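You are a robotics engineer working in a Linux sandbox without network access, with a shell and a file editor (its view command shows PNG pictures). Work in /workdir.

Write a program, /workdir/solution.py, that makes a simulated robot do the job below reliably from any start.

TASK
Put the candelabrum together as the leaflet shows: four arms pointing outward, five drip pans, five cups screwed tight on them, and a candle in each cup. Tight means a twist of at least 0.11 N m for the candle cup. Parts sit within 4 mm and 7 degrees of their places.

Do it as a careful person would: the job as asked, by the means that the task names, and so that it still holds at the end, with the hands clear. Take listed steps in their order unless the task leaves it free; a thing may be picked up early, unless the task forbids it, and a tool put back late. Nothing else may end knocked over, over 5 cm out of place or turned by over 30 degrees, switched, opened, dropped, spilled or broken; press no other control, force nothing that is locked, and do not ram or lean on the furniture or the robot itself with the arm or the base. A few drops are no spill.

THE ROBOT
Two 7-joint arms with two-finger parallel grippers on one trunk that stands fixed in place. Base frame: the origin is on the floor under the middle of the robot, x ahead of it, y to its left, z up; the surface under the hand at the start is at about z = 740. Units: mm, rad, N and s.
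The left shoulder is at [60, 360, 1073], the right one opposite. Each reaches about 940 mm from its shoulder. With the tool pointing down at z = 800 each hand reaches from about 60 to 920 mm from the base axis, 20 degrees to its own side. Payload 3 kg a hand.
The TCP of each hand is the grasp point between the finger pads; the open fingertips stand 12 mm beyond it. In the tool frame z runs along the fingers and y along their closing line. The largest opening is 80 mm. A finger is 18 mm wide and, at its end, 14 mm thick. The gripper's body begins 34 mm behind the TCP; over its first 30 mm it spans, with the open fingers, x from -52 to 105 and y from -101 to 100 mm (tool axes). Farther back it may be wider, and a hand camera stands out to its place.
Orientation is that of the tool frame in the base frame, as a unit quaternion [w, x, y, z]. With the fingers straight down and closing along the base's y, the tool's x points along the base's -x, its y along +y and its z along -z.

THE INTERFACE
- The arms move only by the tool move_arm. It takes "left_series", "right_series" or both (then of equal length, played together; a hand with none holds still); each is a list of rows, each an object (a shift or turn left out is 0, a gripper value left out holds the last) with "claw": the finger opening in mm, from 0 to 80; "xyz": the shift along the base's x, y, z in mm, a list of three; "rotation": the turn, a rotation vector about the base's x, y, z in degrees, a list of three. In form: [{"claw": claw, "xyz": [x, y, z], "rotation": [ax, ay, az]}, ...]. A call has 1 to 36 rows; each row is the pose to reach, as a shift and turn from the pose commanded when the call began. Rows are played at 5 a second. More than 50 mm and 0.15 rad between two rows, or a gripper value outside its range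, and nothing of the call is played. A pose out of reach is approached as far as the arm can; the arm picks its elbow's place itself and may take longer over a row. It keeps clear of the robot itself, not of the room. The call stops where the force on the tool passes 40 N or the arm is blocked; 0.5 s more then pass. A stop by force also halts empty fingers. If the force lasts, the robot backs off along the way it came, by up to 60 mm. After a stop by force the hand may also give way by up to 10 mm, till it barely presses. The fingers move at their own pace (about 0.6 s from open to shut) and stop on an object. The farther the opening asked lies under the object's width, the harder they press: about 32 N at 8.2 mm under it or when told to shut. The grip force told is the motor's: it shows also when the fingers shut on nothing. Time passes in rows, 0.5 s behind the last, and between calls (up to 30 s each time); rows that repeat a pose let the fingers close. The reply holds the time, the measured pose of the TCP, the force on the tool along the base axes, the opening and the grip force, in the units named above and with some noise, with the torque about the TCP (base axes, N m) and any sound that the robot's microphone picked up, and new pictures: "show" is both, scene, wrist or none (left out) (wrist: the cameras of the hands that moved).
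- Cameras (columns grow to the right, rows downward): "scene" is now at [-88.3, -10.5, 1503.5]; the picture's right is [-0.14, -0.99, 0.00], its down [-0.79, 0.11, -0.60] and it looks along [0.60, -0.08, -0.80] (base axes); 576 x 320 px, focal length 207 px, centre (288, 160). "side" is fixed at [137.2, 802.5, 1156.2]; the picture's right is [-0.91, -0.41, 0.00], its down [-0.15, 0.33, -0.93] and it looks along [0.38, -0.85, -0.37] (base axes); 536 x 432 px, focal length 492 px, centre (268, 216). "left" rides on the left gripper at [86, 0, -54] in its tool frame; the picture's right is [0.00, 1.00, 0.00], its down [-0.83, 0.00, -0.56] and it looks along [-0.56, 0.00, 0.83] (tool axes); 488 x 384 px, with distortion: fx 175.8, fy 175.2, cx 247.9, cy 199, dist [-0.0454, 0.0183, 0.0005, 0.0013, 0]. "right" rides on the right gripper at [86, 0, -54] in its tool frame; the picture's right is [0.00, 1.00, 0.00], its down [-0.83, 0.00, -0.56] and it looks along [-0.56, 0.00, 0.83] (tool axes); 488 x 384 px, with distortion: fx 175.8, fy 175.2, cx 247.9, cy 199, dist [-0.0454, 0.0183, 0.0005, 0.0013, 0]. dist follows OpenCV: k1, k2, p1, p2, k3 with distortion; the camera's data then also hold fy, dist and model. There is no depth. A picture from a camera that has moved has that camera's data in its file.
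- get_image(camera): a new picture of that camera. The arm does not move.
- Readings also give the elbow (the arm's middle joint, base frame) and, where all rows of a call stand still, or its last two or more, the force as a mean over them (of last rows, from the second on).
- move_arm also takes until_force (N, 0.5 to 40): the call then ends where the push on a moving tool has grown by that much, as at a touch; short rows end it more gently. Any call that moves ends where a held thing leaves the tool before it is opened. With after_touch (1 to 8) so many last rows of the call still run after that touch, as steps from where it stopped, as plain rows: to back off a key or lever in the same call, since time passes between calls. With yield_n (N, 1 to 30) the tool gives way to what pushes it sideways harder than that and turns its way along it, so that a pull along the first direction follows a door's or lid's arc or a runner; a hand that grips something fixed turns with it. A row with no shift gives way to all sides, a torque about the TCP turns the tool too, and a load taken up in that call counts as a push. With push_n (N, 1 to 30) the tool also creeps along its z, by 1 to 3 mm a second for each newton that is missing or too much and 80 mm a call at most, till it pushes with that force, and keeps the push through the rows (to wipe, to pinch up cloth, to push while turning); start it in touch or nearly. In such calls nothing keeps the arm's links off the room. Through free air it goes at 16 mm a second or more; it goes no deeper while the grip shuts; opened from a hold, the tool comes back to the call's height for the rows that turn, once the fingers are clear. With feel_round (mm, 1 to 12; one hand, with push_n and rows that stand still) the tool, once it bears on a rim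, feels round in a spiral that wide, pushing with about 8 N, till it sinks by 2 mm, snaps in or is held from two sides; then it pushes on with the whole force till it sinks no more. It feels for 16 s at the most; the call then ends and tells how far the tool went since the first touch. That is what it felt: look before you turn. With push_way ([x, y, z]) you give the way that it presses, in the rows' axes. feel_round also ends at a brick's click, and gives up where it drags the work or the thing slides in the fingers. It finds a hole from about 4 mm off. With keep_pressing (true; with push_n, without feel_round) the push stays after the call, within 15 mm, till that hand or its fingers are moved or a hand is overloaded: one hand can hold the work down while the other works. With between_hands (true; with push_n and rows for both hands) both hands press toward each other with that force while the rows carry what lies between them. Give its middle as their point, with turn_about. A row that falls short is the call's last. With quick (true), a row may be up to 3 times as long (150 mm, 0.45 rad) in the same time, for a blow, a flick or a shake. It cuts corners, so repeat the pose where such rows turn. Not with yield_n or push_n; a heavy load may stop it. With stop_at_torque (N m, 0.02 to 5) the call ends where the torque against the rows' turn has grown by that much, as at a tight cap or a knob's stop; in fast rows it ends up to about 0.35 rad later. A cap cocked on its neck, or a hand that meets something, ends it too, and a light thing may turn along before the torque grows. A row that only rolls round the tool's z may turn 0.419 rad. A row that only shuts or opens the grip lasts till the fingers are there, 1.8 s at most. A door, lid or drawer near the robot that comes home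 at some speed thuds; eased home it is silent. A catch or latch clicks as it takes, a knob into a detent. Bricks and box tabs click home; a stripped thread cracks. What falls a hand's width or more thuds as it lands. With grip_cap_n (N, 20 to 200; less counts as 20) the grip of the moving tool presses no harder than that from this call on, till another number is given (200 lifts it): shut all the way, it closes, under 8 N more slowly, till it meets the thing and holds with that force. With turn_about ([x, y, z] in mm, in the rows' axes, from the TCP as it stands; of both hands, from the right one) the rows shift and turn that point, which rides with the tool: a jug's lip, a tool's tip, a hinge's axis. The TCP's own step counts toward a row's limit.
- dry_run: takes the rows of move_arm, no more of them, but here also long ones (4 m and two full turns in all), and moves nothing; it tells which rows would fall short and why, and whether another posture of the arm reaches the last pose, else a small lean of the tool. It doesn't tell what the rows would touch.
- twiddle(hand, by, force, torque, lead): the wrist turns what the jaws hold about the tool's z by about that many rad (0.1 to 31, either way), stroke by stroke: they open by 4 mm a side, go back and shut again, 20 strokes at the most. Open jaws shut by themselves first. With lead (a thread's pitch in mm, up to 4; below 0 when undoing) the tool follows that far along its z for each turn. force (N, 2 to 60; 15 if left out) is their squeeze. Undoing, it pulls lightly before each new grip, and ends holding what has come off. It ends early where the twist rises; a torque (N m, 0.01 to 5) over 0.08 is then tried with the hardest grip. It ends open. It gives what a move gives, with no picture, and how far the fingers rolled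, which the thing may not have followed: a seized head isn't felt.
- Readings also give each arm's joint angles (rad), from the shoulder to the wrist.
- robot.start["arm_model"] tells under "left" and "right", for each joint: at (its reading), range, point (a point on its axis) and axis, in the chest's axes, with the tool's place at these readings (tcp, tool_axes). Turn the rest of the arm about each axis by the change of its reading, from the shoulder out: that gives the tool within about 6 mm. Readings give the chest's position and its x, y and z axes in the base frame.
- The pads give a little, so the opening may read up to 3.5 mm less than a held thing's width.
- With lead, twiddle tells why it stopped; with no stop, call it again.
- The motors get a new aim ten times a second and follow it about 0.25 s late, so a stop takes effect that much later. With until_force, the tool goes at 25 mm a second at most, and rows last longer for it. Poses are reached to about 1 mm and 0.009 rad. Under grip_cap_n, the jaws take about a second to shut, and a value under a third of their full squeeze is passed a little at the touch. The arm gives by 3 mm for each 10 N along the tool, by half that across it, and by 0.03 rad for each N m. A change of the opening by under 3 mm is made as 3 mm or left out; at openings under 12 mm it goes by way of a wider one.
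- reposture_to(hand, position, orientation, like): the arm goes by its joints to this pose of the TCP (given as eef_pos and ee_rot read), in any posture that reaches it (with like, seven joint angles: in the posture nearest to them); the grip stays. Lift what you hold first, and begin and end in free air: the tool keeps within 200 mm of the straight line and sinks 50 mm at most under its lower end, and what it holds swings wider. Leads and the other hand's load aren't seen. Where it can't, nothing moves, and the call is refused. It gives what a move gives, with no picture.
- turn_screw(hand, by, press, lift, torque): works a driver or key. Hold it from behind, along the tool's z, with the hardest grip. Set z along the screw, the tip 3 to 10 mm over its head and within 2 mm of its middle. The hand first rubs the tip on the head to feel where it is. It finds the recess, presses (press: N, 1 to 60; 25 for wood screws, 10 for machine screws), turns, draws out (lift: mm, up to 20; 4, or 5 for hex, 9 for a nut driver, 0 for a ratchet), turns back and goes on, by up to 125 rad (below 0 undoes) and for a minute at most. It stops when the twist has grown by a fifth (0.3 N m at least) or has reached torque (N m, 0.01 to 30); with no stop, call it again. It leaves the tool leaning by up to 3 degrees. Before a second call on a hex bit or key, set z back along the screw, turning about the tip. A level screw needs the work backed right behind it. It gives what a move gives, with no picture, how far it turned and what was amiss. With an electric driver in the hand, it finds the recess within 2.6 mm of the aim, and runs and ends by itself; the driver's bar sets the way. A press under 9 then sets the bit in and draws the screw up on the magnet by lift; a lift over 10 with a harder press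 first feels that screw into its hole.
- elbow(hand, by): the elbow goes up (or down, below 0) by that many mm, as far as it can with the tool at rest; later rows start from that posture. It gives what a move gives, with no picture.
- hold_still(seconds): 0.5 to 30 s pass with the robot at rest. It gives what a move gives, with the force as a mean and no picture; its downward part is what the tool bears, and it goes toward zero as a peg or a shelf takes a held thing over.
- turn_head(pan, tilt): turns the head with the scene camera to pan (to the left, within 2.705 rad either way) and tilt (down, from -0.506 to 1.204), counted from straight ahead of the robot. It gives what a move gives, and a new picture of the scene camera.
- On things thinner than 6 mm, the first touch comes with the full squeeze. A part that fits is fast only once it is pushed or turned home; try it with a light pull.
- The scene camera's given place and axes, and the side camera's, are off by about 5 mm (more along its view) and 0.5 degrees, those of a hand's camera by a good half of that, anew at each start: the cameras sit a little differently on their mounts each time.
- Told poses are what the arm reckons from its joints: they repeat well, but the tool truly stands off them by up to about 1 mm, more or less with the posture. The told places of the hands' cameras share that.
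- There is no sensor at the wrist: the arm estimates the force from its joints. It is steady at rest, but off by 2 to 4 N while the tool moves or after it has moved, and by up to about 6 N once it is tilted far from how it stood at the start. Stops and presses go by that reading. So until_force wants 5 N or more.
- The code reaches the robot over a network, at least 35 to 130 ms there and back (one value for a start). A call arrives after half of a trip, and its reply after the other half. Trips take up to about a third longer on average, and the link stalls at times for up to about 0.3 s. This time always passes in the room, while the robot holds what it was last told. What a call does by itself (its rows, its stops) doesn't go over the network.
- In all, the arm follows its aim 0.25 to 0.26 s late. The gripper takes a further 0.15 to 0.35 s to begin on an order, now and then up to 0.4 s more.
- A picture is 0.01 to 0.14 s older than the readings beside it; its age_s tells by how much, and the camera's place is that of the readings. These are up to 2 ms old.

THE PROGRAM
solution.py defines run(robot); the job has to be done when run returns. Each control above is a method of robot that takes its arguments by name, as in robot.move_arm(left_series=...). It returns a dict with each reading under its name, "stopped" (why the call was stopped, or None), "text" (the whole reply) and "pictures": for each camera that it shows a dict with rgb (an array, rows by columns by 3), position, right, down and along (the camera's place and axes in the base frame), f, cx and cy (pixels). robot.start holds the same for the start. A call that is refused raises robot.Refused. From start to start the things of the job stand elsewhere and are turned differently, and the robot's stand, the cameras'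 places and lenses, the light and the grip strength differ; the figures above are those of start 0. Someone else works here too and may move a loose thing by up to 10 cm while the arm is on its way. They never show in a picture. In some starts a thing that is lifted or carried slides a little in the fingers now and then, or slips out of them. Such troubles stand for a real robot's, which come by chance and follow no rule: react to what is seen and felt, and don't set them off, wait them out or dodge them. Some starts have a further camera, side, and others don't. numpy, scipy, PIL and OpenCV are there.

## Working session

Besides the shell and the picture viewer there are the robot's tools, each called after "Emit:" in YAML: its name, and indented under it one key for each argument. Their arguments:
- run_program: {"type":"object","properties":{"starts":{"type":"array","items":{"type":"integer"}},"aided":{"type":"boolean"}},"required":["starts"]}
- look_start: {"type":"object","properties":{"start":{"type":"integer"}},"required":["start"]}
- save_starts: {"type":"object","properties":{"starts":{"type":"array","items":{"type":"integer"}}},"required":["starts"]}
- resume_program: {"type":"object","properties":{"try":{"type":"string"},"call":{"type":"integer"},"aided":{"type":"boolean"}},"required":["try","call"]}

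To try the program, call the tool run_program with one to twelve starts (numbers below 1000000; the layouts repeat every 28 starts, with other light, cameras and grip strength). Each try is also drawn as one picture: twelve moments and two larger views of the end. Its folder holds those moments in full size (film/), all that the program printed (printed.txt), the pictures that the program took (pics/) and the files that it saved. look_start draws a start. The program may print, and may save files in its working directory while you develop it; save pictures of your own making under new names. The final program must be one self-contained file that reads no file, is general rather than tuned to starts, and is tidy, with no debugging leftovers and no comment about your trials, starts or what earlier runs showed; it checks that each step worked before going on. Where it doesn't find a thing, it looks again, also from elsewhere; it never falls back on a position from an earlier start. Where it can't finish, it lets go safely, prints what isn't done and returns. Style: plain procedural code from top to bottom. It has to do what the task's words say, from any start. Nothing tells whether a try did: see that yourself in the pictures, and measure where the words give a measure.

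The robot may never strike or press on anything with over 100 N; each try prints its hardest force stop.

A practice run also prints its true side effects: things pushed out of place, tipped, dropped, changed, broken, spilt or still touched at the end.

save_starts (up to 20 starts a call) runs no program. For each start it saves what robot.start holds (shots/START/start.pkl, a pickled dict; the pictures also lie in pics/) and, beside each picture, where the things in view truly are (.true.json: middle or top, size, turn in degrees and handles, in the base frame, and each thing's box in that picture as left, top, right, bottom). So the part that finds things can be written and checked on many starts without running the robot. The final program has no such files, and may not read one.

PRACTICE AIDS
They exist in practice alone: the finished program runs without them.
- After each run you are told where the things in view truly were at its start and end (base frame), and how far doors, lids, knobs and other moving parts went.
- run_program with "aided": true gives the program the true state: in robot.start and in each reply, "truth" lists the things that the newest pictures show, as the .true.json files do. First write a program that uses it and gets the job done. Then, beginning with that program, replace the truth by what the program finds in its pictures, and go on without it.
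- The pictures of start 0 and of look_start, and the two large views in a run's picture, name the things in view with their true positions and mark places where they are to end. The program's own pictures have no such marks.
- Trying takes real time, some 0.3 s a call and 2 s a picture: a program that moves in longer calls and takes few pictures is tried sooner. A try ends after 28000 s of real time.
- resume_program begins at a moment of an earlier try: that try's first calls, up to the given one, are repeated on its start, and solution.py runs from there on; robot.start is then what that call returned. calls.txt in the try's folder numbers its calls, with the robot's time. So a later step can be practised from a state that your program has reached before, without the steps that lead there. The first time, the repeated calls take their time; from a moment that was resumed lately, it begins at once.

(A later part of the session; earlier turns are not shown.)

```bash
cd /workdir && cat src/c_vision.py src/d_find.py
```

```text
# ---------------------------------------------------------------- pictures

def ramp(values, low, high):
    return np.clip((values - low) / (high - low), 0, 1)


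def make_view(picture, tool, gap, camera):
    """An undistorted hand picture, with maps of what is table, brass, wood and pale in it.

    `camera` holds what has been learnt about this camera: the table's tint and its mount's error."""
    lens = np.array([[picture["f"], 0, picture["cx"]], [0, picture.get("fy", picture["f"]), picture["cy"]], [0, 0, 1]])
    size = picture["rgb"].shape[1::-1]
    maps = cv2.initUndistortRectifyMap(lens, np.array(picture.get("dist", np.zeros(5))), None, lens, size, cv2.CV_32F)
    rgb = cv2.remap(picture["rgb"].astype(np.float32), *maps, cv2.INTER_CUBIC, borderMode=cv2.BORDER_REPLICATE)
    light = cv2.GaussianBlur((np.maximum(rgb, 0) / 255) ** 2.2, (0, 0), 0.5)
    rgb = np.maximum(cv2.GaussianBlur(rgb, (0, 0), 0.6), 0)
    tint = -np.diff(np.log(rgb + 6), axis=2)
    if "tint" not in camera:
        lit = tint[rgb[..., 1] > 40]
        camera["tint"] = np.median(lit[lit[:, 0] < np.percentile(lit[:, 0], 5) + 0.12], axis=0)
    red, yellow = np.moveaxis(tint - camera["tint"], 2, 0)
    other = ramp(red + 0.4 * np.maximum(yellow, 0), 0.1, 0.2)
    brass = ramp(yellow - 0.6 * np.clip(red, 0.2, 0.7), 0.0, 0.16)
    wood = (1 - brass) * ramp(red + yellow, 0.55, 0.7)
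    told = np.eye(4)
    told[:3] = np.column_stack([picture[name] for name in ("right", "down", "along", "position")])
    return {"rgb": rgb, "lens": lens, "size": size, "told": told, "camera": camera, "tool": tool,
            "fingers": (fingers_shape(gap), tool), "table": 1 - other, "brass": brass, "wood": wood,
            "pale": other * (1 - brass - wood), "paper": other, "light": light}


def camera_pose(view):
    return view["told"] @ view["camera"]["error"]


def project(view, points):
    """Pixels and depths of points given in the base frame."""
    seen = apply(inverse(camera_pose(view)), points)
    depth = np.maximum(seen[..., 2], 5.0)
    return seen[..., :2] / depth[..., None] * np.diag(view["lens"])[:2] + view["lens"][:2, 2], depth


def in_picture(view, pixels, margin=4):
    return ((pixels > margin) & (pixels < np.array(view["size"]) - 1 - margin)).all(-1)


def silhouette(view, bodies):
    """The mask that these (shape, pose) pairs cover in the picture."""
    mask = np.zeros(view["size"][::-1], np.uint8)
    for shape, pose in bodies:
        for rings in shape["pieces"]:
            pixels, depth = project(view, apply(pose, rings))
            pixels = np.round(8 * pixels).astype(np.int32)
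            for i in range(len(rings) - 1):
                if depth[i:i + 2].max() > 10:
                    cv2.fillConvexPoly(mask, cv2.convexHull(pixels[i:i + 2].reshape(-1, 2)), 1, shift=3)
    return mask


def grown(mask, pixels):
    return cv2.dilate(mask, cv2.getStructuringElement(cv2.MORPH_ELLIPSE, (2 * pixels + 1,) * 2))


def hidden(view, points, bodies):
    """Which of the points lie behind one of the bodies."""
    eye = camera_pose(view)[:3, 3]
    rays = (points - eye).astype(np.float32)
    slack = (1 - 0.8 / length(rays))[:, None]
    behind = np.zeros(len(points), bool)
    for shape, pose in bodies:
        a, b, c = np.moveaxis(apply(pose, shape["triangles"]) - eye, 1, 0)
        normal = np.cross(b - a, c - a)
        offset = (normal * a).sum(1)
        front = offset < -1e-6
        a, b, c, normal, offset = (v[front].astype(np.float32) for v in (a, b, c, normal, offset))
        hit = slack * (rays @ normal.T) < offset
        for one, two in ((a, b), (b, c), (c, a)):
            hit &= rays @ np.cross(one, two - one).T <= 0
        behind |= hit.any(1)
    return behind


def visible_edges(view, shape, pose, others):
    """Points on the outline and the sharp edges that this view shows, with picture normals and weights."""
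    towards = unit(apply(inverse(pose), camera_pose(view)[:3, 3]) - shape["points"])
    facing = (shape["faces"] * towards[:, None]).sum(2) > 0
    keep = np.flatnonzero((facing[:, 0] != facing[:, 1]) | (shape["sharp"] & facing.any(1)))
    points = apply(pose, shape["points"][keep])
    pixels, depth = project(view, points)
    along = project(view, points + 0.1 * shape["tangents"][keep] @ pose[:3, :3].T)[0] - pixels
    weight = np.minimum(10 * length(along) * shape["lengths"][keep], 3.0)
    good = in_picture(view, pixels) & (depth > 20) & ~hidden(view, points, [(shape, pose), view["fingers"], *others])
    return points[good], unit(along[good])[:, ::-1] * (1, -1), weight[good]


def small_move(change):
    return shift(*change[:3]) @ turn(*change[3:])


def edge_evidence(views, shape, pose, frame, others, offsets):
    """For each visible edge point: the picture's edge strength at these offsets across it, its weight,
    and how far it moves for a small move of the thing (in `frame`) or of the camera on its mount."""
    strengths, weights, slopes = [np.zeros((0, len(offsets)))], [np.zeros(0)], [np.zeros((0, 12))]
    for view in views:
        points, across, weight = visible_edges(view, shape, pose, others)
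        if not len(points):
            continue
        pixels = project(view, points)[0]
        lines = [(pixels[:, None] + (offsets[:, None] + side) * across[:, None]).astype(np.float32)
                 for side in (-0.6, 0.6)]
        before, after = (cv2.remap(view["light"], line, None, cv2.INTER_CUBIC, borderMode=cv2.BORDER_REPLICATE)
                         for line in lines)
        moves = [axes @ small_move(sign * 0.1 * step) @ inverse(axes)
                 for axes, sign in ((frame, 1), (camera_pose(view), -1)) for step in np.eye(6)]
        slopes.append(np.column_stack([10 * ((project(view, apply(move, points))[0] - pixels) * across).sum(1)
                                       for move in moves]))
        step = after - before
        step = cv2.GaussianBlur(length(step - 0.6 * step.mean(2, keepdims=True)), (5, 1), 1.2)
        peak = (step > np.roll(step, 1, 1)) & (step >= np.roll(step, -1, 1))
        peak[:, [0, -1]] = False
        contrast = step / (length(after + before) + 0.06)
        strengths.append(peak * contrast ** 2 / (contrast ** 2 + 0.025 ** 2))
        weights.append(weight)
    return np.vstack(strengths), np.concatenate(weights), np.vstack(slopes)


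def best_jump(reward, offsets, slope, start, width):
    """The change, in units of the prior's spread, that lays the most edge points on picture edges."""
    random = np.random.default_rng(0)
    rows = np.arange(len(reward))[:, None]
    best = np.zeros((1, slope.shape[1]))
    for scale in (1.0, 0.5, 0.25, 0.12, 0.06):
        trial = best[random.integers(len(best), size=700)] + width * scale * random.normal(size=(700, best.shape[1]))
        trial = np.vstack([best, trial])
        column = np.round((slope @ trial.T - offsets[0]) / (offsets[1] - offsets[0])).astype(int)
        score = reward[rows, np.clip(column, 0, len(offsets) - 1)].sum(0) - 0.5 * ((start + trial) ** 2).sum(1)
        best = trial[np.argsort(-score)[:25]]
    return best[0]


def fit(views, kind, pose, spread, others=(), frame=None, mount=(0, 0)):
    """Moves a thing's pose till its edges lie on the edges in the pictures.

    `spread` is the doubt in its shift and turn along the axes of `frame` (its own if left out).
    With `mount`, the doubt in the camera's shift and turn, that camera's error is corrected too.
    Returns the pose and the share of the visible edges that were met."""
    frame = pose if frame is None else frame
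    doubt = np.r_[spread, np.repeat(mount, 3)].astype(float)
    free = doubt > 0
    camera = views[0]["camera"]
    first, error = pose, camera["error"]
    state, change, met = np.zeros(free.sum()), np.zeros(12), 0.0
    for reach, width in ((14, 1.0), (6, 0.3), (3, 0)):
        offsets = np.arange(-reach, reach + 0.01, 0.25)
        peaks, weight, slope = edge_evidence(views, SHAPES[kind], pose, pose @ inverse(first) @ frame, others, offsets)
        if weight.sum() < 15:
            return first, 0.0
        slope = slope[:, free] * doubt[free]
        step = np.zeros(len(state))
        if width:
            reward = 10 * cv2.GaussianBlur(peaks, (25, 1), 4, borderType=cv2.BORDER_CONSTANT)
            every = max(1, len(weight) // 600)
            step = best_jump((np.minimum(reward, 1) * weight[:, None])[::every] * every, offsets, slope[::every],
                             state, width)
        for tolerance in (1.0, 0.8, 0.6, 0.6):
            pull = peaks * np.exp(-0.5 * ((offsets - (slope @ step)[:, None]) / tolerance) ** 2)
            trust = weight * pull.max(1)
            step = np.linalg.solve(slope.T @ (slope * trust[:, None]) + np.eye(len(state)),
                                   slope.T @ (trust * offsets[pull.argmax(1)]) - state)
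        state += step
        change[free] = state * doubt[free]
        pose = frame @ small_move(change[:6]) @ inverse(frame) @ first
        camera["error"] = error @ small_move(change[6:])
        met = trust.sum() / weight.sum()
    return pose, met


# ---------------------------------------------------------------- finding things on the table

def body(thing):
    return SHAPES[thing["kind"]], thing["pose"]


def cloud(thing):
    return apply(thing["pose"], SHAPES[thing["kind"]]["cloud"])


def middle(thing):
    points = cloud(thing)
    return (points.min(0) + points.max(0)) / 2


def table_grid(low, high, step):
    x, y = np.meshgrid(np.arange(low[0], high[0], step), np.arange(low[1], high[1], step))
    return np.c_[x.ravel(), y.ravel(), np.full(x.size, TABLE)]


def colour_maps(views, colour, known):
    """Each view's map of a colour, not a number where the hand or a known thing covers it."""
    return [np.where(grown(silhouette(view, [view["fingers"], *map(body, known)]), 2), np.nan, view[colour])
            for view in views]


def colour_at(views, maps, points):
    """The mean and the least value that the maps show at these points; near views count more."""
    total, weights, least = np.zeros(points.shape[:-1]), np.zeros(points.shape[:-1]), np.full(points.shape[:-1], np.nan)
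    for view, values in zip(views, maps):
        pixels = project(view, points)[0]
        inside = in_picture(view, pixels)
        pixels = np.where(inside[..., None], pixels + 0.5, 0).astype(int)
        value = np.where(inside, values[pixels[..., 1], pixels[..., 0]], np.nan)
        weight = np.isfinite(value) / ((points - view["told"][:3, 3]) ** 2).sum(-1)
        total, weights, least = total + weight * np.nan_to_num(value), weights + weight, np.fmin(least, value)
    return np.where(weights > 0, total / np.maximum(weights, 1e-12), 0.3), np.nan_to_num(least, nan=0.3)


def thinned(points, count):
    """So many of the points, spread out evenly."""
    chosen, gap = [0], length(points - points[0])
    while len(chosen) < count:
        chosen.append(gap.argmax())
        gap = np.minimum(gap, length(points - points[chosen[-1]]))
    return points[chosen]


def probe_points(kind, rest):
    """Points inside a thing that rests in this way, and points close beside it."""
    if kind == "leaflet":
        inner = [(0.58 * z + 6, y, z) for z in (3, 30, 80) for y in np.linspace(-202, 202, 7)]
        outer = [(-8, y, 0) for y in np.linspace(-202, 202, 7)] + [(x, y, 0) for x in (5, 15, 30) for y in (-218, 218)]
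        return np.array(inner), np.array(outer)
    skin = apply(rest, SHAPES[kind]["cloud"])
    core = np.array([skin[near].mean(0) for near in cKDTree(skin).query_ball_point(skin, 12)])
    around = table_grid(skin.min(0) - 12, skin.max(0) + 12, 1.5)[:, :2]
    gap = cKDTree(skin[:, :2]).query(around)[0]
    beyond = length(around) > 20 if kind == "pan" else length(around) > 62 if kind == "foot" else True
    around = around[(gap > 6) & (gap < 8) & beyond & (length(around) > 8)]
    nearest = cKDTree(skin[:, :2]).query(around, 4)[1]
    return thinned(core, 30), thinned(np.c_[around, skin[nearest, 2].mean(1)], 24)


def candidates(views, maps, kind, rest, spots, count):
    """Rough poses, among these spots, at which the colours agree with such a thing."""
    inner, outer = probe_points(kind, rest)
    yaws = range(0, 360, 8) if kind == "arm" else range(0, 360, 15) if abs(rest[2, 2]) < 0.5 else [0]
    yaws = {"foot": range(0, 90, 10), "leaflet": range(-45, 46, 3)}.get(kind, yaws)
    anchor = inner[np.argsort(length(inner[:, :2]))[:3]] if len(yaws) > 1 else inner[:6]
    spots = spots[colour_at(views, maps, spots[:, None] + anchor)[0].mean(1) > 0.3]
    if not len(spots):
        return []
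    scores = np.zeros((len(yaws), len(spots)))
    for score, yaw in zip(scores, yaws):
        likely = colour_at(views, maps, spots[:, None] + apply(turn(z=yaw), inner[:5]))[0].mean(1) > 0.35
        places = spots[likely, None]
        score[likely] = (colour_at(views, maps, places + apply(turn(z=yaw), inner))[0].mean(1)
                         - colour_at(views, maps, places + apply(turn(z=yaw), outer))[1].mean(1))
    poses = []
    while len(poses) < count and scores.max() > 0.35:
        i, j = np.unravel_index(scores.argmax(), scores.shape)
        poses.append(shift(*spots[j]) @ turn(z=yaws[i]) @ rest)
        scores[np.ix_(abs(wrap(np.array(yaws) - yaws[i])) < 50, length(spots - spots[j]) < 25)] = 0
    return poses


def nearest_views(views, kind, pose, count=3):
    """The views that show this thing largest and least cut off."""
    points = apply(pose, SHAPES[kind]["cloud"][::12])
    worth = []
    for view in views:
        seen = in_picture(view, project(view, points)[0]) & ~hidden(view, points, [view["fingers"]])
        worth.append(seen.mean() ** 3 / length(points.mean(0) - view["told"][:3, 3]))
    return [views[i] for i in np.argsort(worth)[::-1][:count]]


def colour_match(views, kind, pose, known):
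    """How well this thing's colour fills its outline and stays within it: 1 at best."""
    fill, spill = [np.zeros(0)], [np.zeros(1)]
    for view in views:
        mask = silhouette(view, [(SHAPES[kind], pose)])
        free = grown(silhouette(view, [view["fingers"], *map(body, known)]), 1) == 0
        band = int(np.clip(1200 / length(pose[:3, 3] - view["told"][:3, 3]), 3, 9))
        fill.append(view[COLOURS[kind]][(mask > 0) & free])
        spill.append(view[COLOURS[kind]][(grown(mask, band + 1) > grown(mask, 1)) & free])
    fill = np.concatenate(fill)
    return fill.mean() - np.concatenate(spill).mean() if len(fill) > 25 else 0.0


def settle(views, kind, pose, known):
    """A thing that rests on the table, its pose fitted to the pictures and rated."""
    views = nearest_views(views, kind, pose)
    lying = abs(pose[2, 2]) < 0.5
    height = 0 if kind in ("foot", "leaflet") else 4 if kind == "arm" or lying else 1.5
    spin = 8 if kind == "foot" else 3 if kind in ("arm", "leaflet") else 8 if lying else 0
    frame = shift(*middle({"kind": kind, "pose": pose}))
    lean = 1.5 if kind == "arm" or lying else 0
    if kind == "candle" and not lying:
        known = known + [{"kind": "rack", "pose": pose}]
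    pose, met = fit(views, kind, pose, [3, 3, height, lean, lean, spin], list(map(body, known)), frame)
    return {"kind": kind, "pose": pose, "met": met, "match": colour_match(views, kind, pose, known)}


def overlap(one, two):
    if "leaflet" in (one["kind"], two["kind"]):
        leaflet, thing = (one, two) if one["kind"] == "leaflet" else (two, one)
        x, y, _ = apply(inverse(leaflet["pose"]), middle(thing))
        return x > 0 and abs(y) < 215
    small, large = sorted((cloud(one), cloud(two)), key=len)
    return (cKDTree(large).query(small)[0] < 6).mean() > 0.25


def find(views, wanted, known, low=(230, -820), high=(1010, 620), fallen=False):
    """The best things of the wanted kinds (kind: how many) in a stretch of the table, beside the known ones."""
    rated = []
    for kind, count in wanted.items():
        maps = colour_maps(views, COLOURS[kind], known)
        spots = table_grid(low, high, 8 if kind in ("foot", "leaflet") else 4)
        for rest in RESTS[kind] if fallen else RESTS[kind][:1]:
            for pose in candidates(views, maps, kind, rest, spots, 2 * count + 2):
                near = [other for other in known if length(middle(other) - pose[:3, 3]) < 220]
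                rated.append(settle(views, kind, pose, near))
    found = []
    for thing in sorted(rated, key=lambda thing: -thing["met"] - thing["match"]):
        room = sum(other["kind"] == thing["kind"] for other in found) < wanted[thing["kind"]]
        if room and believable(thing) and not any(overlap(thing, other) for other in known + found):
            found.append(thing)
    return found


def believable(thing):
    return thing["match"] > 0.45 and thing["met"] > 0.25


def off_table_points(views, known):
    """Points at the table's height where no bare table is seen: beyond its edges, or under something unknown."""
    grid = table_grid((230, -600), (900, 600), 10)
    return grid[colour_at(views, colour_maps(views, "table", known), grid)[0] < 0.25]


def wood_points(views):
    """Points that may lie in the wooden jig and rack."""
    grid = table_grid((230, -820), (1010, 620), 6)
    points = np.vstack([grid + height * UP for height in (5, 16, 26)])
    return points[colour_at(views, colour_maps(views, "wood", []), points)[0] > 0.7]
```

```bash
cd /workdir && cat src/e_move.py src/f_plan.py
```

```text
# ---------------------------------------------------------------- moving the arms

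def down(yaw, tilt=0.0):
    """The tool's turn with the fingers down, leaning by tilt towards yaw, the way that its camera looks."""
    return turn(z=yaw) @ turn(y=180 - tilt)


def raised(pose, height):
    return shift(z=height) @ pose


def arm_points(job, hand, pose):
    """The shoulder, the wrist and the root of the hand at this pose of the tool."""
    shoulder, root = job["shoulder"][hand], apply(pose, (0, 0, -207))
    outward = root - shoulder
    return shoulder, root - 88 * unit(outward - outward @ pose[:3, 2] * pose[:3, 2]), root


def azimuth(job, hand, pose):
    return heading(pose[:3, 3] - job["shoulder"][hand])


def roll(job, hand, pose):
    """About how far the wrist is rolled from the middle of its range."""
    return wrap(heading(pose[:3, 1]) - 90 - azimuth(job, hand, pose) + 45 * SIDE[hand])


def steps(job, hand, poses, stride):
    """Poses close enough for rows, along these ones; the wrist rolls the way round that it can."""
    way = []
    for start, end in zip(poses, poses[1:]):
        spin = roll(job, hand, end) - roll(job, hand, start) + azimuth(job, hand, end) - azimuth(job, hand, start)
        lean = turn_between(start, turn(z=-spin) @ end)
        offset = end[:3, 3] - start[:3, 3]
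        count = int(max(length(offset) / stride, (abs(spin) + length(lean)) / stride * 5.5)) + 1
        for share in np.arange(1, count + 1) / count:
            way.append(turn(z=share * spin) @ turn(*share * lean) @ start)
            way[-1][:3, 3] = start[:3, 3] + share * offset
    return way


def rows(start, poses):
    return [{"xyz": (pose - start)[:3, 3].tolist(), "rotation": turn_between(start, pose).tolist()} for pose in poses]


def tool_pose(job, hand):
    w, x, y, z = job["now"][hand + "_ee_rot"]
    pose = shift(*job["now"][hand + "_eef_pos"])
    pose[:3, :3] = Rotation.from_quat([x, y, z, w]).as_matrix()
    return pose


def finger_gap(job, hand):
    return job["now"][hand + "_finger_gap"]


def note_reply(job, hand, reply, aim=None):
    """Keeps the readings, and the pose that the arm now aims at: the next rows count from that."""
    job["now"] = reply
    pose = tool_pose(job, hand)
    if aim is not None and not reply["stopped"]:
        offset, twist = (pose - aim)[:3, 3], turn_between(aim, pose)
        if length(offset) > 1.5 or length(twist) > 1: log('   off aim', hand, offset, twist, ps(aim))  #D
        if length(offset) < 4:
            pose = turn(*0.2 * twist) @ aim
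            pose[:3, 3] = aim[:3, 3] + 0.2 * offset
    job["aim"][hand] = pose


def move(job, hand, poses, claw=None, stride=45, hold=0, show="none", **options):
    """Takes the tool through these poses. Returns why it was stopped, or None."""
    way = steps(job, hand, [job["aim"][hand], *poses], stride)
    way += way[-1:] * hold
    while way:
        start = job["aim"][hand]
        count = next((i for i, pose in enumerate(way[:36]) if length(turn_between(start, pose)) > 165), 36)
        part, way = way[:count], way[count:]
        series = [row if claw is None else {**row, "claw": float(claw)} for row in rows(start, part)]
        reply = job["robot"].move_arm(**{hand + "_series": series}, show="none" if way else show, **options)
        note_reply(job, hand, reply, part[-1])
        if reply["stopped"]:
            return reply["stopped"]
    return None


def go(job, hand, poses, **options):
    """A move that nothing should stop."""
    stopped = move(job, hand, poses, **options)
    if stopped:
        raise RuntimeError(stopped)


def look(job, hand, poses, **options):
    """Goes through these poses and returns the hand camera's view from the last."""
    go(job, hand, poses, hold=1, show="wrist", **options)
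    return make_view(job["now"]["pictures"][hand], tool_pose(job, hand), finger_gap(job, hand), job["cameras"][hand])


# ---------------------------------------------------------------- choosing grips and ways

# The gripper's body, the box on its one side and the camera on its other, by two corners each.
HAND_BOXES = [((-19, -102, -50), (19, 102, -34)), ((-32, -104, -145), (32, 104, -50)),
              ((-52, -18, -84), (0, 18, -38)), ((72, -16, -90), (105, 16, -43)), ((30, -16, -100), (116, 16, -58))]
PINCH = {"arm": (2, 0, 33.5), "pan": (0, 0, 7), "cup": (0, 0, 22), "candle": (0, 0, 68)}
WIDTH = {"arm": 14, "pan": 49, "cup": 29, "candle": 20}
BEST_TILT = {"arm": 12, "pan": -12, "cup": 0, "candle": 0}
SPARE = 12      # how much wider than a part the fingers open
HOVER = 50      # the height over a grip from which the hand looks before and after it
REACH = 716     # from the shoulder to the wrist


def obstacles(job, but=None):
    return np.vstack([cloud(thing) for thing in job["things"] if thing is not but])


def hand_boxes(gap):
    return np.array([((-x, side * gap / 2, back), (x, side * (gap / 2 + thick), front))
                     for side in (1, -1) for x, thick, back, front in ((9, 15, -6, 12), (11, 27, -36, -6))] + HAND_BOXES)


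def box_heights(pose, boxes):
    """How high each box is over the table."""
    return apply(pose, boxes.mean(1))[:, 2] - abs(boxes[:, 1] - boxes[:, 0]) @ abs(pose[2, :3]) / 2 - TABLE


def clearances(points, pose, boxes):
    """How far, up to 30 mm, each of these boxes on the tool is from the points."""
    points = apply(inverse(pose), points)
    points = points[((points > boxes.min((0, 1)) - 30) & (points < boxes.max((0, 1)) + 30)).all(1)]
    beyond = abs(points[:, None] - boxes.mean(1)) - abs(boxes[:, 1] - boxes[:, 0]) / 2
    return length(np.maximum(beyond, 0)).min(0, initial=30)


def arm_clearance(job, hand, points, pose):
    """The same for the wrist and the forearm, taken as a chain of balls."""
    shoulder, wrist, root = arm_points(job, hand, pose)
    balls = np.array([apply(pose, (0, 0, -150)), root, *[wrist + d * unit(shoulder - wrist) for d in (0, 70, 140, 210)]])
    points = points[points[:, 2] > balls[:, 2].min() - 100]
    return min(length(points[:, None] - balls).min(initial=100), balls[:, 2].min() - TABLE) - 70


def effort(job, hand, pose, gap, points):
    """How awkward it is for a hand to come down to this pose; infinite if it can't."""
    shoulder, wrist, root = arm_points(job, hand, pose)
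    stretch, rolled, boxes = length(wrist - shoulder), abs(roll(job, hand, pose)), hand_boxes(gap)
    heights = box_heights(pose, boxes)
    if not 230 < stretch < REACH or rolled > 145 or root[0] < 220 or heights[:4].min() < 1 or heights[4:].min() < 3:
        return np.inf
    room = arm_clearance(job, hand, points, pose)
    points = points[length(points - pose[:3, 3]) < 240]
    for height in (0, 20, 45, 80):
        room = np.minimum(room, clearances(points, raised(pose, height), boxes))
        if room.min() < 2:
            return np.inf
    across = max(0, -100 - SIDE[hand] * root[1])
    return (max(0, stretch - 640, 320 - stretch) / 20 + (rolled / 130) ** 4 + (max(0, 320 - root[0]) + across) / 80
            + 5 / room[:4].min() + 10 / room[4:].min() + 10 / max(clearances(job["wood"], pose, boxes).min(), 1.5))


def grips(thing, tilts, leans):
    """Ways to take a thing, as (awkwardness, width, tool poses that all hold it alike)."""
    kind, pose = thing["kind"], thing["pose"]
    if kind == "arm":
        along = heading(pose[:, 0])
        ways = [(3, 22, np.subtract(ARM_SEAT, 2 * UP), [along + side]) for side in (90, -90)]
        if slant(pose) < 20:
            ways += [(0, WIDTH[kind], PINCH[kind], [along + side]) for side in (0, 180)]
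    elif 25 < slant(pose) < 155:
        ways = [(0, WIDTH[kind], PINCH[kind], [heading(pose[:, 2]) + side]) for side in (0, 180)]
    else:
        ways = [(0, WIDTH[kind], PINCH[kind], range(0, 360, 15))]
    for (cost, width, pinch, yaws), tilt, lean in product(ways, tilts, leans):
        poses = [shift(*apply(pose, pinch)) @ turn(z=yaw) @ turn(x=lean) @ down(0, tilt) for yaw in yaws]
        back = max(4, (box_heights(poses[0], hand_boxes(width + SPARE))[:4].min() - 2) / poses[0][2, 2])
        poses = [tool @ shift(z=-back) for tool in poses]
        if back < 11 and clearances(cloud(thing), poses[0], hand_boxes(width + SPARE)).min() > 1.5:
            yield cost + abs(tilt - BEST_TILT[kind]) / 15 + abs(lean) / 2, width, poses


def seat_goals(job, thing, held, width):
    """Tool poses that put a part, held like this, into the open places: (awkwardness, pose, place)."""
    kind = thing["kind"]
    return [(0, seat(job, kind, place) @ turn(z=spin) @ inverse(held), place)
            for place in open_places(job, kind) if width == WIDTH[kind]
            for spin in ([0] if kind == "arm" else range(0, 360, 20))]


def table_goals(job, thing, held, width):
    """The same for free spots of the table. A part that is upside down is first laid on its side;
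    one that rights itself may be let go a little askew."""
    askew = {"arm": 5, "pan": 20, "cup": 20, "candle": 0}[thing["kind"]] if slant(thing["pose"]) > 25 else 0
    lacks = [(abs(lack) / 4, lack) for lack in range(-askew, askew + 1, 5)]
    if slant(thing["pose"]) > 135:
        lacks = [(cost, side * (90 + lack)) for cost, lack in lacks for side in (1, -1) if lack >= 0]
    goals = []
    for cost, lack in lacks:
        tool = inverse(held) @ turn(y=lack)
        points = apply(tool @ held, SHAPES[thing["kind"]]["cloud"])
        tool = shift(*-points.mean(0)[:2], -points[:, 2].min()) @ tool
        if box_heights(raised(tool, TABLE), hand_boxes(width)).min() > 1:
            goals += [(cost, shift(*spot) @ turn(z=spin) @ tool, None)
                      for spot in job["spots"] for spin in range(0, 360, 30)]
    return goals


def free_spots(job, but):
    """A few spots of the table with room round them, which both hands reach if that can be."""
    points = np.vstack([obstacles(job, but), job["wood"], job["off table"], *map(cloud, finished(job, ORDER))])
    spots = table_grid((330, -450), (760, 450), 15)
    room = cKDTree(points[:, :2]).query(spots[:, :2])[0]
    farther = np.max([length((spots - job["shoulder"][hand])[:, :2]) for hand in HANDS], axis=0)
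    worth = np.minimum(room, 85) - np.maximum(farther - 700, 0) / 5
    chosen = []
    for _ in range(3):
        chosen.append(spots[worth.argmax()])
        worth[length(spots - chosen[-1]) < 60] -= 12
    return chosen


def reaches(job, hand, poses):
    """Whether the arm gets to the last of these poses, by the robot's own reckoning."""
    park(job, HANDS[hand == "left"])
    series = rows(job["aim"][hand], steps(job, hand, [job["aim"][hand], *poses], 300))
    try:
        reply = job["robot"].dry_run(**{hand + "_series": series})
    except job["robot"].Refused:
        return False
    if hand + " hand would fall short" in reply: log('   dry', len(series), pt(poses[-1]), reply['text'])  #D
    return str(len(series)) not in re.findall(r"\d+", str(reply.get(hand + " hand would fall short")).split("(")[0])


def best_goal(job, hand, thing, held, width, goals, points):
    return min(((cost + effort(job, hand, pose, width + SPARE, points) + job["whim"] * job["random"].random(), pose, place)
                for cost, pose, place in goals(job, thing, held, width)), key=lambda goal: goal[0], default=(np.inf,) * 3)


def make_plan(job, thing, goals):
    """The hand, grip and goal with which a thing is best moved, or None."""
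    points = obstacles(job, thing)
    for tilts, leans in (((-24, -12, 0, 12, 18), [0]), (range(-60, 41, 5), [0]), ((-12, 0, 12), (-12, -6, 6, 12))):
        plans = []
        for (cost, width, poses), hand in product(grips(thing, tilts, leans), HANDS):
            efforts = [effort(job, hand, pose, width + SPARE, points) + job["whim"] * job["random"].random()
                       for pose in poses]
            if min(efforts) < np.inf:
                grip = poses[np.argmin(efforts)]
                later, goal, place = best_goal(job, hand, thing, inverse(grip) @ thing["pose"], width, goals, points)
                plans.append({"cost": cost + min(efforts) + later, "hand": hand, "thing": thing, "grip": grip,
                              "width": width, "goal": goal, "place": place})
        for plan in sorted(plans, key=lambda plan: plan["cost"])[:5]:
            way = [raised(plan["grip"], 100), plan["grip"]]
            if plan["cost"] < np.inf and reaches(job, plan["hand"], way):
                if reaches(job, plan["hand"], way + [raised(plan["goal"], 60), plan["goal"]]):
                    return plan
    return None


def within_reach(job, hand, pose):
    """The pose, drawn towards the shoulder as far as that is needed."""
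    for _ in range(100):
        shoulder, wrist, _ = arm_points(job, hand, pose)
        if length(wrist - shoulder) < REACH:
            break
        pose = shift(*3 * unit((shoulder - wrist)[:2])) @ pose
    return pose


def route(job, hand, end):
    """The corners of a way to this pose that keeps the hand, and what it holds, well over everything."""
    boxes, points = hand_boxes(finger_gap(job, hand)), obstacles(job)
    if job["load"] and job["load"]["hand"] == hand:
        load = apply(job["load"]["held"], SHAPES[job["load"]["thing"]["kind"]]["cloud"])
        boxes = np.vstack([boxes, [[load.min(0), load.max(0)]]])
    for height in np.arange(TABLE + 70, TABLE + 380, 15):
        corners = [within_reach(job, hand, raised(pose, max(0, height - pose[2, 3]))) for pose in (job["aim"][hand], end)]
        if all(box_heights(pose, boxes).min() > 58 and clearances(points, pose, boxes).min() > 15
               and arm_clearance(job, hand, points, pose) > 5 for pose in corners[:1] + steps(job, hand, corners, 20)):
            break
    return corners + [end]


def park(job, hand):
    pose = shift(400, 500 * SIDE[hand], TABLE + 320) @ down(0)
    if length((job["aim"][hand] - pose)[:3, 3]) > 20:
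        go(job, hand, route(job, hand, pose) if job["things"] else [pose])


def look_from(job, hand, pose, **options):
    """Gets the other arm out of the way, travels to this pose and returns the view from there."""
    park(job, HANDS[hand == "left"])
    return look(job, hand, route(job, hand, within_reach(job, hand, pose)), **options)
```

```bash
cd /workdir && cat src/g_see.py src/h_job.py
```

```text
# ---------------------------------------------------------------- keeping track of the things

ORDER = ("arm", "pan", "cup", "candle")
COUNT = {"arm": 4, "pan": 5, "cup": 5, "candle": 5}
BEARER = {"arm": "foot", "pan": "arm", "cup": "pan", "candle": "cup"}
CENTRE = 4      # places 0 to 3 are those on the arms


def loose(job, kinds=ORDER):
    return [thing for thing in job["things"] if thing["kind"] in kinds and "place" not in thing]


def mounted(job, kind, place):
    return next((thing for thing in job["things"] if (thing["kind"], thing.get("place")) == (kind, place)), None)


def forget(job, thing):
    job["things"] = [other for other in job["things"] if other is not thing]


def neighbours(job, thing):
    return [other for other in job["things"] if other is not thing and length(middle(other) - middle(thing)) < 170]


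def open_places(job, kind):
    """The places that this kind may go to next: the centre comes last, as it would be in the hand's way."""
    places = [place for place in range(COUNT[kind]) if not mounted(job, kind, place)]
    return [place for place in places if place != CENTRE or kind == "pan"] or places


def bearer(job, kind, place):
    return mounted(job, BEARER[kind], place) or job["foot"]


def seat_offset(kind, place):
    """Where a part sits on the one that bears it."""
    return {"arm": turn(z=90 * place) @ shift(SOCKET_OUT, 0, BLOCK_TOP - PEG_LENGTH),
            "pan": shift(*(FOOT_SEAT if place == CENTRE else ARM_SEAT)),
            "cup": shift(z=PAN_FLOOR), "candle": shift(z=CUP_FLOOR)}[kind]


def seat(job, kind, place):
    pose = bearer(job, kind, place)["pose"] @ seat_offset(kind, place)
    return shift(*pose[:3, 3]) @ turn(z=heading(pose[:, 0]))


def finished(job, kinds):
    """The parts of the first kinds, where the leaflet has them."""
    parts = []
    for place in range(5):
        pose = job["foot"]["pose"]
        for kind in kinds[place == CENTRE:]:
            pose = pose @ seat_offset(kind, place)
            parts.append({"kind": kind, "pose": pose, "place": place})
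    return parts


def missing(job):
    counts = {kind: COUNT[kind] - sum(thing["kind"] == kind for thing in job["things"]) for kind in ORDER}
    return {kind: count for kind, count in counts.items() if count > 0}


def share_seen(view, thing, others):
    points = cloud(thing)[::6]
    return (in_picture(view, project(view, points)[0]) & ~hidden(view, points, [view["fingers"], *map(body, others)])).mean()


def refresh(job, views, things):
    """Measures these loose things anew where the views show them, and forgets those that are gone."""
    for thing in things:
        others = neighbours(job, thing)
        if max(share_seen(view, thing, others) for view in views) > 0.7:
            anew = settle(views, thing["kind"], thing["pose"], others)
            log('   refresh', th(anew), 'by', (anew['pose'] - thing['pose'])[:3, 3], '' if believable(anew) else 'GONE', te(anew['kind'], anew['pose']))  #D
            if believable(anew):
                thing.update(anew)
            else:
                forget(job, thing)
                job["last seen"].append(middle(thing))


def find_missing(job, views, **stretch):
    found = find(views, missing(job), job["things"], **stretch)
    for thing in found: log('   found', th(thing))  #D
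    job["things"] += found


def scan_table(job):
    """Views of the whole table from both hands; each scan takes them from other places."""
    views = []
    for hand, ys in (("left", (40, 330)), ("right", (-230, -520))):
        park(job, HANDS[hand == "left"])
        for x, y, tilt in ((520, ys[0], -30), (700, ys[0], -10), (700, ys[1], -10), (520, ys[1], -30)):
            dx, dy, yaw = job["random"].uniform(-50, 50, 3) * (job["scans"] > 0)
            pose = within_reach(job, hand, shift(x + dx, y + dy, TABLE + 300) @ down(yaw, tilt))
            views.append(look(job, hand, route(job, hand, pose) if job["things"] else [pose], claw=80))
    job["scans"] += 1
    return views


def views_round(job, hand, point, stands):
    """Views of a point from these (roll, tilt, height over the table) stands, made higher where things are near."""
    views, points = [], obstacles(job)
    for rolled, tilt, height in stands:
        pose = shift(point[0], point[1], TABLE + height)
        pose = pose @ down(azimuth(job, hand, pose) - 45 * SIDE[hand] + rolled, tilt)
        while effort(job, hand, within_reach(job, hand, pose), 80, points) > 7 and pose[2, 3] < TABLE + 300:
            pose = raised(pose, 20)
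        views.append(look_from(job, hand, pose, claw=80))
    return views


def calibrate(job, hand):
    """Learns how this hand's camera sits on its mount, from views all round the foot."""
    foot = job["foot"]
    views = views_round(job, hand, foot["pose"][:3, 3], [(SIDE[hand] * rolled, tilt, height) for rolled, tilt, height in (
        (125, -15, 175), (45, -10, 280), (40, 12, 180), (-45, -20, 175), (-125, -15, 175), (-120, -15, 280))])
    for _ in range(2):
        foot["pose"], met = fit(views, "foot", foot["pose"], [3, 3, 0.4, 0, 0, 3], mount=(2.5, 0.3))
    log('cal', hand, ps(foot['pose']), met, job['cameras'][hand]['error'][:3, 3], turn_between(np.eye(4), job['cameras'][hand]['error']))  #D
    if met < 0.45:
        raise RuntimeError("the foot isn't where it seemed to be")
    return views


def survey(job):
    """Finds the foot, the leaflet and the parts, and calibrates the cameras on the way."""
    views = scan_table(job)
    job["things"] = find(views, {"foot": 1}, [])
    if not job["things"]:
        raise RuntimeError("the foot wasn't found")
    job["foot"] = job["things"][0]
    centre = job["foot"]["pose"][:2, 3]
    behind = {"low": centre + (100, -200), "high": centre + (420, 200)}
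    job["things"] += find(views, {"leaflet": 1}, [job["foot"]], **behind)
    views += calibrate(job, "right")[1::4] + calibrate(job, "left")[1::4]
    job["things"] = [job["foot"]] + find(views, {"leaflet": 1}, [job["foot"]], **behind)
    job["wood"] = wood_points(views)
    log([th(t) for t in job['things']], len(job['wood']))  #D
    find_missing(job, views)
    job["off table"] = off_table_points(views, job["things"])
    job["surveyed"] = True


def search(job):
    """Looks for the missing parts: where one was last seen, else all over the table."""
    if job["last seen"]:
        point = np.maximum(job["last seen"].pop(), (350, -700, 0))
        hand = HANDS[int(point[1] < 0)]
        views = views_round(job, hand, point, [(SIDE[hand] * rolled, -15, 200) for rolled in (110, 0, -110)])
        stretch = {"low": point[:2] - 220, "high": point[:2] + 220}
    else:
        views, stretch = scan_table(job), {}
    find_missing(job, views, fallen=True, **stretch)
    if not missing(job):
        job["last seen"].clear()


# ---------------------------------------------------------------- handling the parts

# How far a part goes down into its place, and how much of that is left to be screwed.
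DEPTH = {"arm": PEG_LENGTH, "pan": STUD_HEIGHT, "cup": STUD_HEIGHT - PAN_FLOOR, "candle": CUP_HEIGHT - CUP_FLOOR}
THREAD = 3.0
TOUCH = 7       # N
TIGHT = 0.2     # N m


def measure_load(job, view):
    """Finds out how the part sits in the fingers now."""
    load, tool = job["load"], view["tool"]
    kind = load["thing"]["kind"]
    if abs(finger_gap(job, load["hand"]) - load["width"]) > 4.5:
        raise RuntimeError(f"the {kind} isn't rightly in the fingers")
    others = list(map(body, neighbours(job, {"kind": kind, "pose": tool @ load["held"]})))
    pose, met = fit([view], kind, tool @ load["held"], [2, 0.5, 2, 1.5, 4, 1.5], others, tool)
    log('   held', kind, 'gap', finger_gap(job, load['hand']), 'met %.2f' % met, 'by', (inverse(tool) @ pose - load['held'])[:3, 3], turn_between(load['held'], inverse(tool) @ pose), te(kind, pose))  #D
    load["held"] = inverse(tool) @ pose
    return met


def pick_up(job, plan):
    """Looks at the part from close by, takes it and lifts it."""
    hand, thing, opening = plan["hand"], plan["thing"], plan["width"] + SPARE
    before = thing["pose"]
    view = look_from(job, hand, raised(plan["grip"], HOVER), claw=opening)
    refresh(job, [view], [thing] + [other for other in neighbours(job, thing) if any(other is part for part in loose(job))])
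    held = inverse(plan["grip"]) @ before
    grip = turn(z=turn_between(before, thing["pose"])[2]) @ plan["grip"]
    grip[:3, 3] = (thing["pose"] @ inverse(held))[:3, 3]
    grip = raised(grip, max(0, 1.5 - box_heights(grip, hand_boxes(opening)).min()))
    if not any(other is thing for other in job["things"]) or length((grip - plan["grip"])[:3, 3]) > 12:
        raise RuntimeError(f"the {thing['kind']} isn't where it was")
    if clearances(obstacles(job, thing), grip, hand_boxes(opening)).min() < 1.5:
        raise RuntimeError(f"there is no room for this grip on the {thing['kind']}")
    go(job, hand, [raised(grip, 32)], stride=15)
    if move(job, hand, [grip], stride=5, until_force=TOUCH + 2) and job["aim"][hand][2, 3] > grip[2, 3] + 3:
        raise RuntimeError(f"the hand met something on its way down to the {thing['kind']}")
    go(job, hand, [job["aim"][hand]], claw=0, hold=2)
    forget(job, thing)
    job["load"] = {**plan, "held": inverse(tool_pose(job, hand)) @ thing["pose"]}
    go(job, hand, [raised(grip, 24)], stride=8)
    measure_load(job, look(job, hand, [within_reach(job, hand, raised(grip, 62))], stride=20))


def lower(job, hand, goal, depth):
    """Lowers the held part from over the goal till it touches. Returns how far it is from being there."""
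    go(job, hand, [raised(goal, depth + 14), raised(goal, depth + 4)], stride=15)
    stopped = move(job, hand, [raised(goal, -8)], stride=2.5, until_force=TOUCH)
    log('   lowered', (tool_pose(job, hand) - goal)[:3, 3], job['now'][hand + '_wrist_force'], bool(stopped))  #D
    if finger_gap(job, hand) < job["load"]["width"] - 5:
        raise RuntimeError(stopped or "the part has left the fingers")
    return tool_pose(job, hand)[2, 3] - goal[2, 3]


def let_go(job):
    """Opens the fingers and lifts the hand. Returns the part and a view of it."""
    load, hand = job["load"], job["load"]["hand"]
    thing = {"kind": load["thing"]["kind"], "pose": tool_pose(job, hand) @ load["held"]}
    go(job, hand, [job["aim"][hand]], claw=load["width"] + SPARE, hold=2)
    job["load"] = None
    job["things"].append(thing)
    go(job, hand, [raised(job["aim"][hand], 25)], stride=10)
    return thing, look(job, hand, [within_reach(job, hand, raised(job["aim"][hand], HOVER - 25))])


def set_down(job):
    """Puts the held part on a free spot of the table."""
    load, hand = job["load"], job["load"]["hand"]
    job["spots"] = free_spots(job, None)
    cost, goal, _ = best_goal(job, hand, load["thing"], load["held"], load["width"], table_goals, obstacles(job))
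    if cost == np.inf:
        goal = shift(*job["spots"][0]) @ down(0)
        lowest = apply(goal @ load["held"], SHAPES[load["thing"]["kind"]]["cloud"])[:, 2].min()
        goal = raised(goal, max(TABLE - lowest, 12))
    log('  set down', pt(goal), cost)  #D
    go(job, hand, route(job, hand, raised(goal, 40)))
    lower(job, hand, goal, 15)
    thing, view = let_go(job)
    refresh(job, [view], [thing])


def measure_mounted(job, view, thing):
    """Measures the foot or a part on it anew. Returns whether the view shows it there."""
    others = neighbours(job, thing)
    if job["load"]:
        others.append({"kind": job["load"]["thing"]["kind"], "pose": view["tool"] @ job["load"]["held"]})
    spread = {"foot": [2, 2, 1, 0, 0, 1], "arm": [1.5, 1.5, 2, 1, 1, 2.5]}.get(thing["kind"], [3, 3, 2, 1, 1, 0])
    pose, met = fit([view], thing["kind"], thing["pose"], spread, list(map(body, others)))
    log('   mounted', thing['kind'], ps(pose), 'met %.2f match %.2f' % (met, colour_match([view], thing['kind'], pose, others)), 'by', (pose - thing['pose'])[:3, 3], te(thing['kind'], pose))  #D
    if met > 0.35:
        thing["pose"] = pose
    return met > 0.35


def put_in(job):
    """Puts the held part into its place, lets go and sees that it sits there."""
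    load, hand, place = job["load"], job["load"]["hand"], job["load"]["place"]
    kind, goal = load["thing"]["kind"], load["goal"]
    proud = THREAD if kind == "cup" else 0
    for attempt in range(3):
        ahead = 0 if kind == "arm" else 25 * np.cross(goal[:3, 1], UP)
        view = look_from(job, hand, shift(*ahead + (DEPTH[kind] + 25) * UP) @ goal)
        measure_load(job, view)
        if not measure_mounted(job, view, bearer(job, kind, place)):
            raise RuntimeError(f"the place for the {kind} isn't where it was")
        target = seat(job, kind, place)
        spin = 0 if kind == "arm" else heading(goal[:, 1]) - heading((target @ inverse(load["held"]))[:, 1])
        goal = raised(target @ turn(z=spin) @ inverse(load["held"]), proud)
        log('   goal', pt(goal), 'target', ps(target))  #D
        if clearances(obstacles(job), goal, hand_boxes(load["width"] + SPARE)).min() < 0.5:
            raise RuntimeError(f"the {kind} sits too far askew in the fingers")
        left = lower(job, hand, goal, DEPTH[kind] - proud)
        if left > 3:
            move(job, hand, [job["aim"][hand]], hold=2, push_n=9, feel_round=3, push_way=[0, 0, -1])
            note_reply(job, hand, job["now"])
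            log('   FELT', (tool_pose(job, hand) - goal)[:3, 3], job['now'][hand + '_wrist_force'])  #D
            left = job["aim"][hand][2, 3] - goal[2, 3]
        if abs(left) < 4:
            break
        go(job, hand, [raised(job["aim"][hand], DEPTH[kind] + 10 - left)], stride=8)
    else:
        raise RuntimeError(f"the {kind} won't go into its place")
    if kind == "candle":
        true = next(part for part in finished(job, ORDER) if (part["kind"], part["place"]) == (kind, place))
        across = true["pose"][:3, 1] * (place != CENTRE)
        move(job, hand, [shift(*across * (across @ (true["pose"] - target)[:3, 3])) @ job["aim"][hand]], stride=2,
             until_force=TOUCH)
    thing, view = let_go(job)
    if not measure_mounted(job, view, thing) or abs(thing["pose"][2, 3] - target[2, 3] - proud) > 4:
        raise RuntimeError(f"the {kind} doesn't sit in its place")
    thing["place"] = place


def tighten(job, cup):
    """Screws a cup down till the twist has risen to TIGHT."""
    points, opening = obstacles(job, cup), WIDTH["cup"] + SPARE
    over = shift(*apply(cup["pose"], PINCH["cup"]) + 4 * UP)
    stands = {hand: over @ down(azimuth(job, hand, over) - 45 * SIDE[hand]) for hand in HANDS}
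    hand = min(HANDS, key=lambda hand: effort(job, hand, stands[hand], opening, points)
               + length((job["aim"][hand] - over)[:3, 3]) / 500)
    if not measure_mounted(job, look_from(job, hand, raised(stands[hand], HOVER), claw=opening), cup):
        raise RuntimeError("the cup isn't on its stud")
    grip = stands[hand]
    grip[:3, 3] = apply(cup["pose"], PINCH["cup"]) + 4 * UP
    go(job, hand, [raised(grip, 24)], stride=15)
    go(job, hand, [grip], stride=5, until_force=TOUCH + 2)
    for _ in range(4):
        note_reply(job, hand, job["robot"].twiddle(hand=hand, by=25, force=20, torque=TIGHT, lead=1.0))
        log('   twiddle', hand, job['now'].get('fingers rolled'), job['now'].get('strokes'), (tool_pose(job, hand) - grip)[:3, 3], finger_gap(job, hand))  #D
        if job["now"]["stopped"]:
            break
    tight = "rose to the torque" in str(job["now"]["stopped"])
    go(job, hand, [raised(job["aim"][hand], 25)], stride=10)
    view = look(job, hand, [within_reach(job, hand, raised(grip, HOVER))])
    if not measure_mounted(job, view, cup) or not tight:
        raise RuntimeError("the cup didn't get tight")
    cup["tight"] = True


# ---------------------------------------------------------------- the job

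def hemmed_in(job, thing):
    """Whether the parts that are mounted before this one would keep the hands from it."""
    points = np.vstack([obstacles(job, thing), *map(cloud, finished(job, ORDER[:ORDER.index(thing["kind"]) + 1]))])
    return not any(effort(job, hand, pose, width + SPARE, points) < 4 for _, width, poses in grips(thing, (-24, -12, 0, 12), [0])
                   for pose in poses for hand in HANDS)


def next_step(job):
    """Does the next thing that is to be done. Returns False when there is none."""
    if not job["surveyed"]:
        survey(job)
        return True
    slack = [cup for cup in job["things"] if cup["kind"] == "cup" and "place" in cup and "tight" not in cup]
    if slack:
        log('TIGHTEN', slack[0]['place'])  #D
        tighten(job, slack[0])
        return True
    kind = next((kind for kind in ORDER if open_places(job, kind)), None)
    if kind is None:
        return False
    if missing(job) and (job["last seen"] or job["scans"] < 2 or not loose(job, [kind])):
        log('SEARCH', missing(job), job['last seen'])  #D
        search(job)
        if not loose(job, [kind]):
            raise RuntimeError(f"no {kind} was found")
        return True
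    centre = job["foot"]["pose"][:3, 3]
    near = [thing for thing in loose(job) if length(middle(thing) - centre) < 200 and hemmed_in(job, thing)]
    parts = sorted(loose(job, [kind]), key=lambda thing: (not any(thing is other for other in near), -middle(thing)[1]))
    choices = [(thing, table_goals) for thing in near if thing["kind"] != kind and kind == "arm"]
    for thing, goals in choices + list(product(parts, (seat_goals, table_goals))):
        if goals is table_goals:
            job["spots"] = free_spots(job, thing)
        plan = make_plan(job, thing, goals)
        if plan:
            log('PLAN', th(thing), plan['hand'], pt(plan['grip']), '->', plan['place'], pt(plan['goal']), 'cost %.1f' % plan['cost'])  #D
            pick_up(job, plan)
            (set_down if plan["place"] is None else put_in)(job)
            return True
        log('no plan', th(thing), goals.__name__)  #D
    raise RuntimeError(f"no hand gets at a {kind}")


def recover(job):
    """After a mishap: lifts the hands and puts down what is still held."""
    load = job["load"]
    if load and finger_gap(job, load["hand"]) < 4:
        job["last seen"].append(job["aim"][load["hand"]][:3, 3])
        job["load"] = None
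    for hand in HANDS:
        if job["aim"][hand][2, 3] < TABLE + 260:
            move(job, hand, [within_reach(job, hand, raised(job["aim"][hand], 40))], stride=10)
    if job["load"]:
        set_down(job)


def run(robot):
    chest = np.array(robot.start["chest position"])
    job = {"robot": robot, "now": robot.start, "aim": {}, "things": [], "wood": np.zeros((0, 3)), "load": None,
           "shoulder": {hand: chest + robot.start["arm_model"][hand]["point"][0] for hand in HANDS},
           "cameras": {hand: {"error": np.eye(4)} for hand in HANDS}, "last seen": [], "scans": 0, "surveyed": False,
           "random": np.random.default_rng(0), "whim": 0.0}
    job.update(DEV.get('resume', {}))  #D
    for hand in HANDS:
        note_reply(job, hand, robot.start)
    mishaps, upset = 0, False
    for _ in range(120):
        try:
            if upset:
                recover(job)
            upset = False
            checkpoint(job)  #D
            if not next_step(job):
                break
        except (RuntimeError, robot.Refused) as trouble:
            log('TROUBLE', trouble)  #D
            mishaps, upset = mishaps + 1, True
            if mishaps > 6:
                break
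    print({kind: len(open_places(job, kind)) for kind in ORDER}, mishaps)
```

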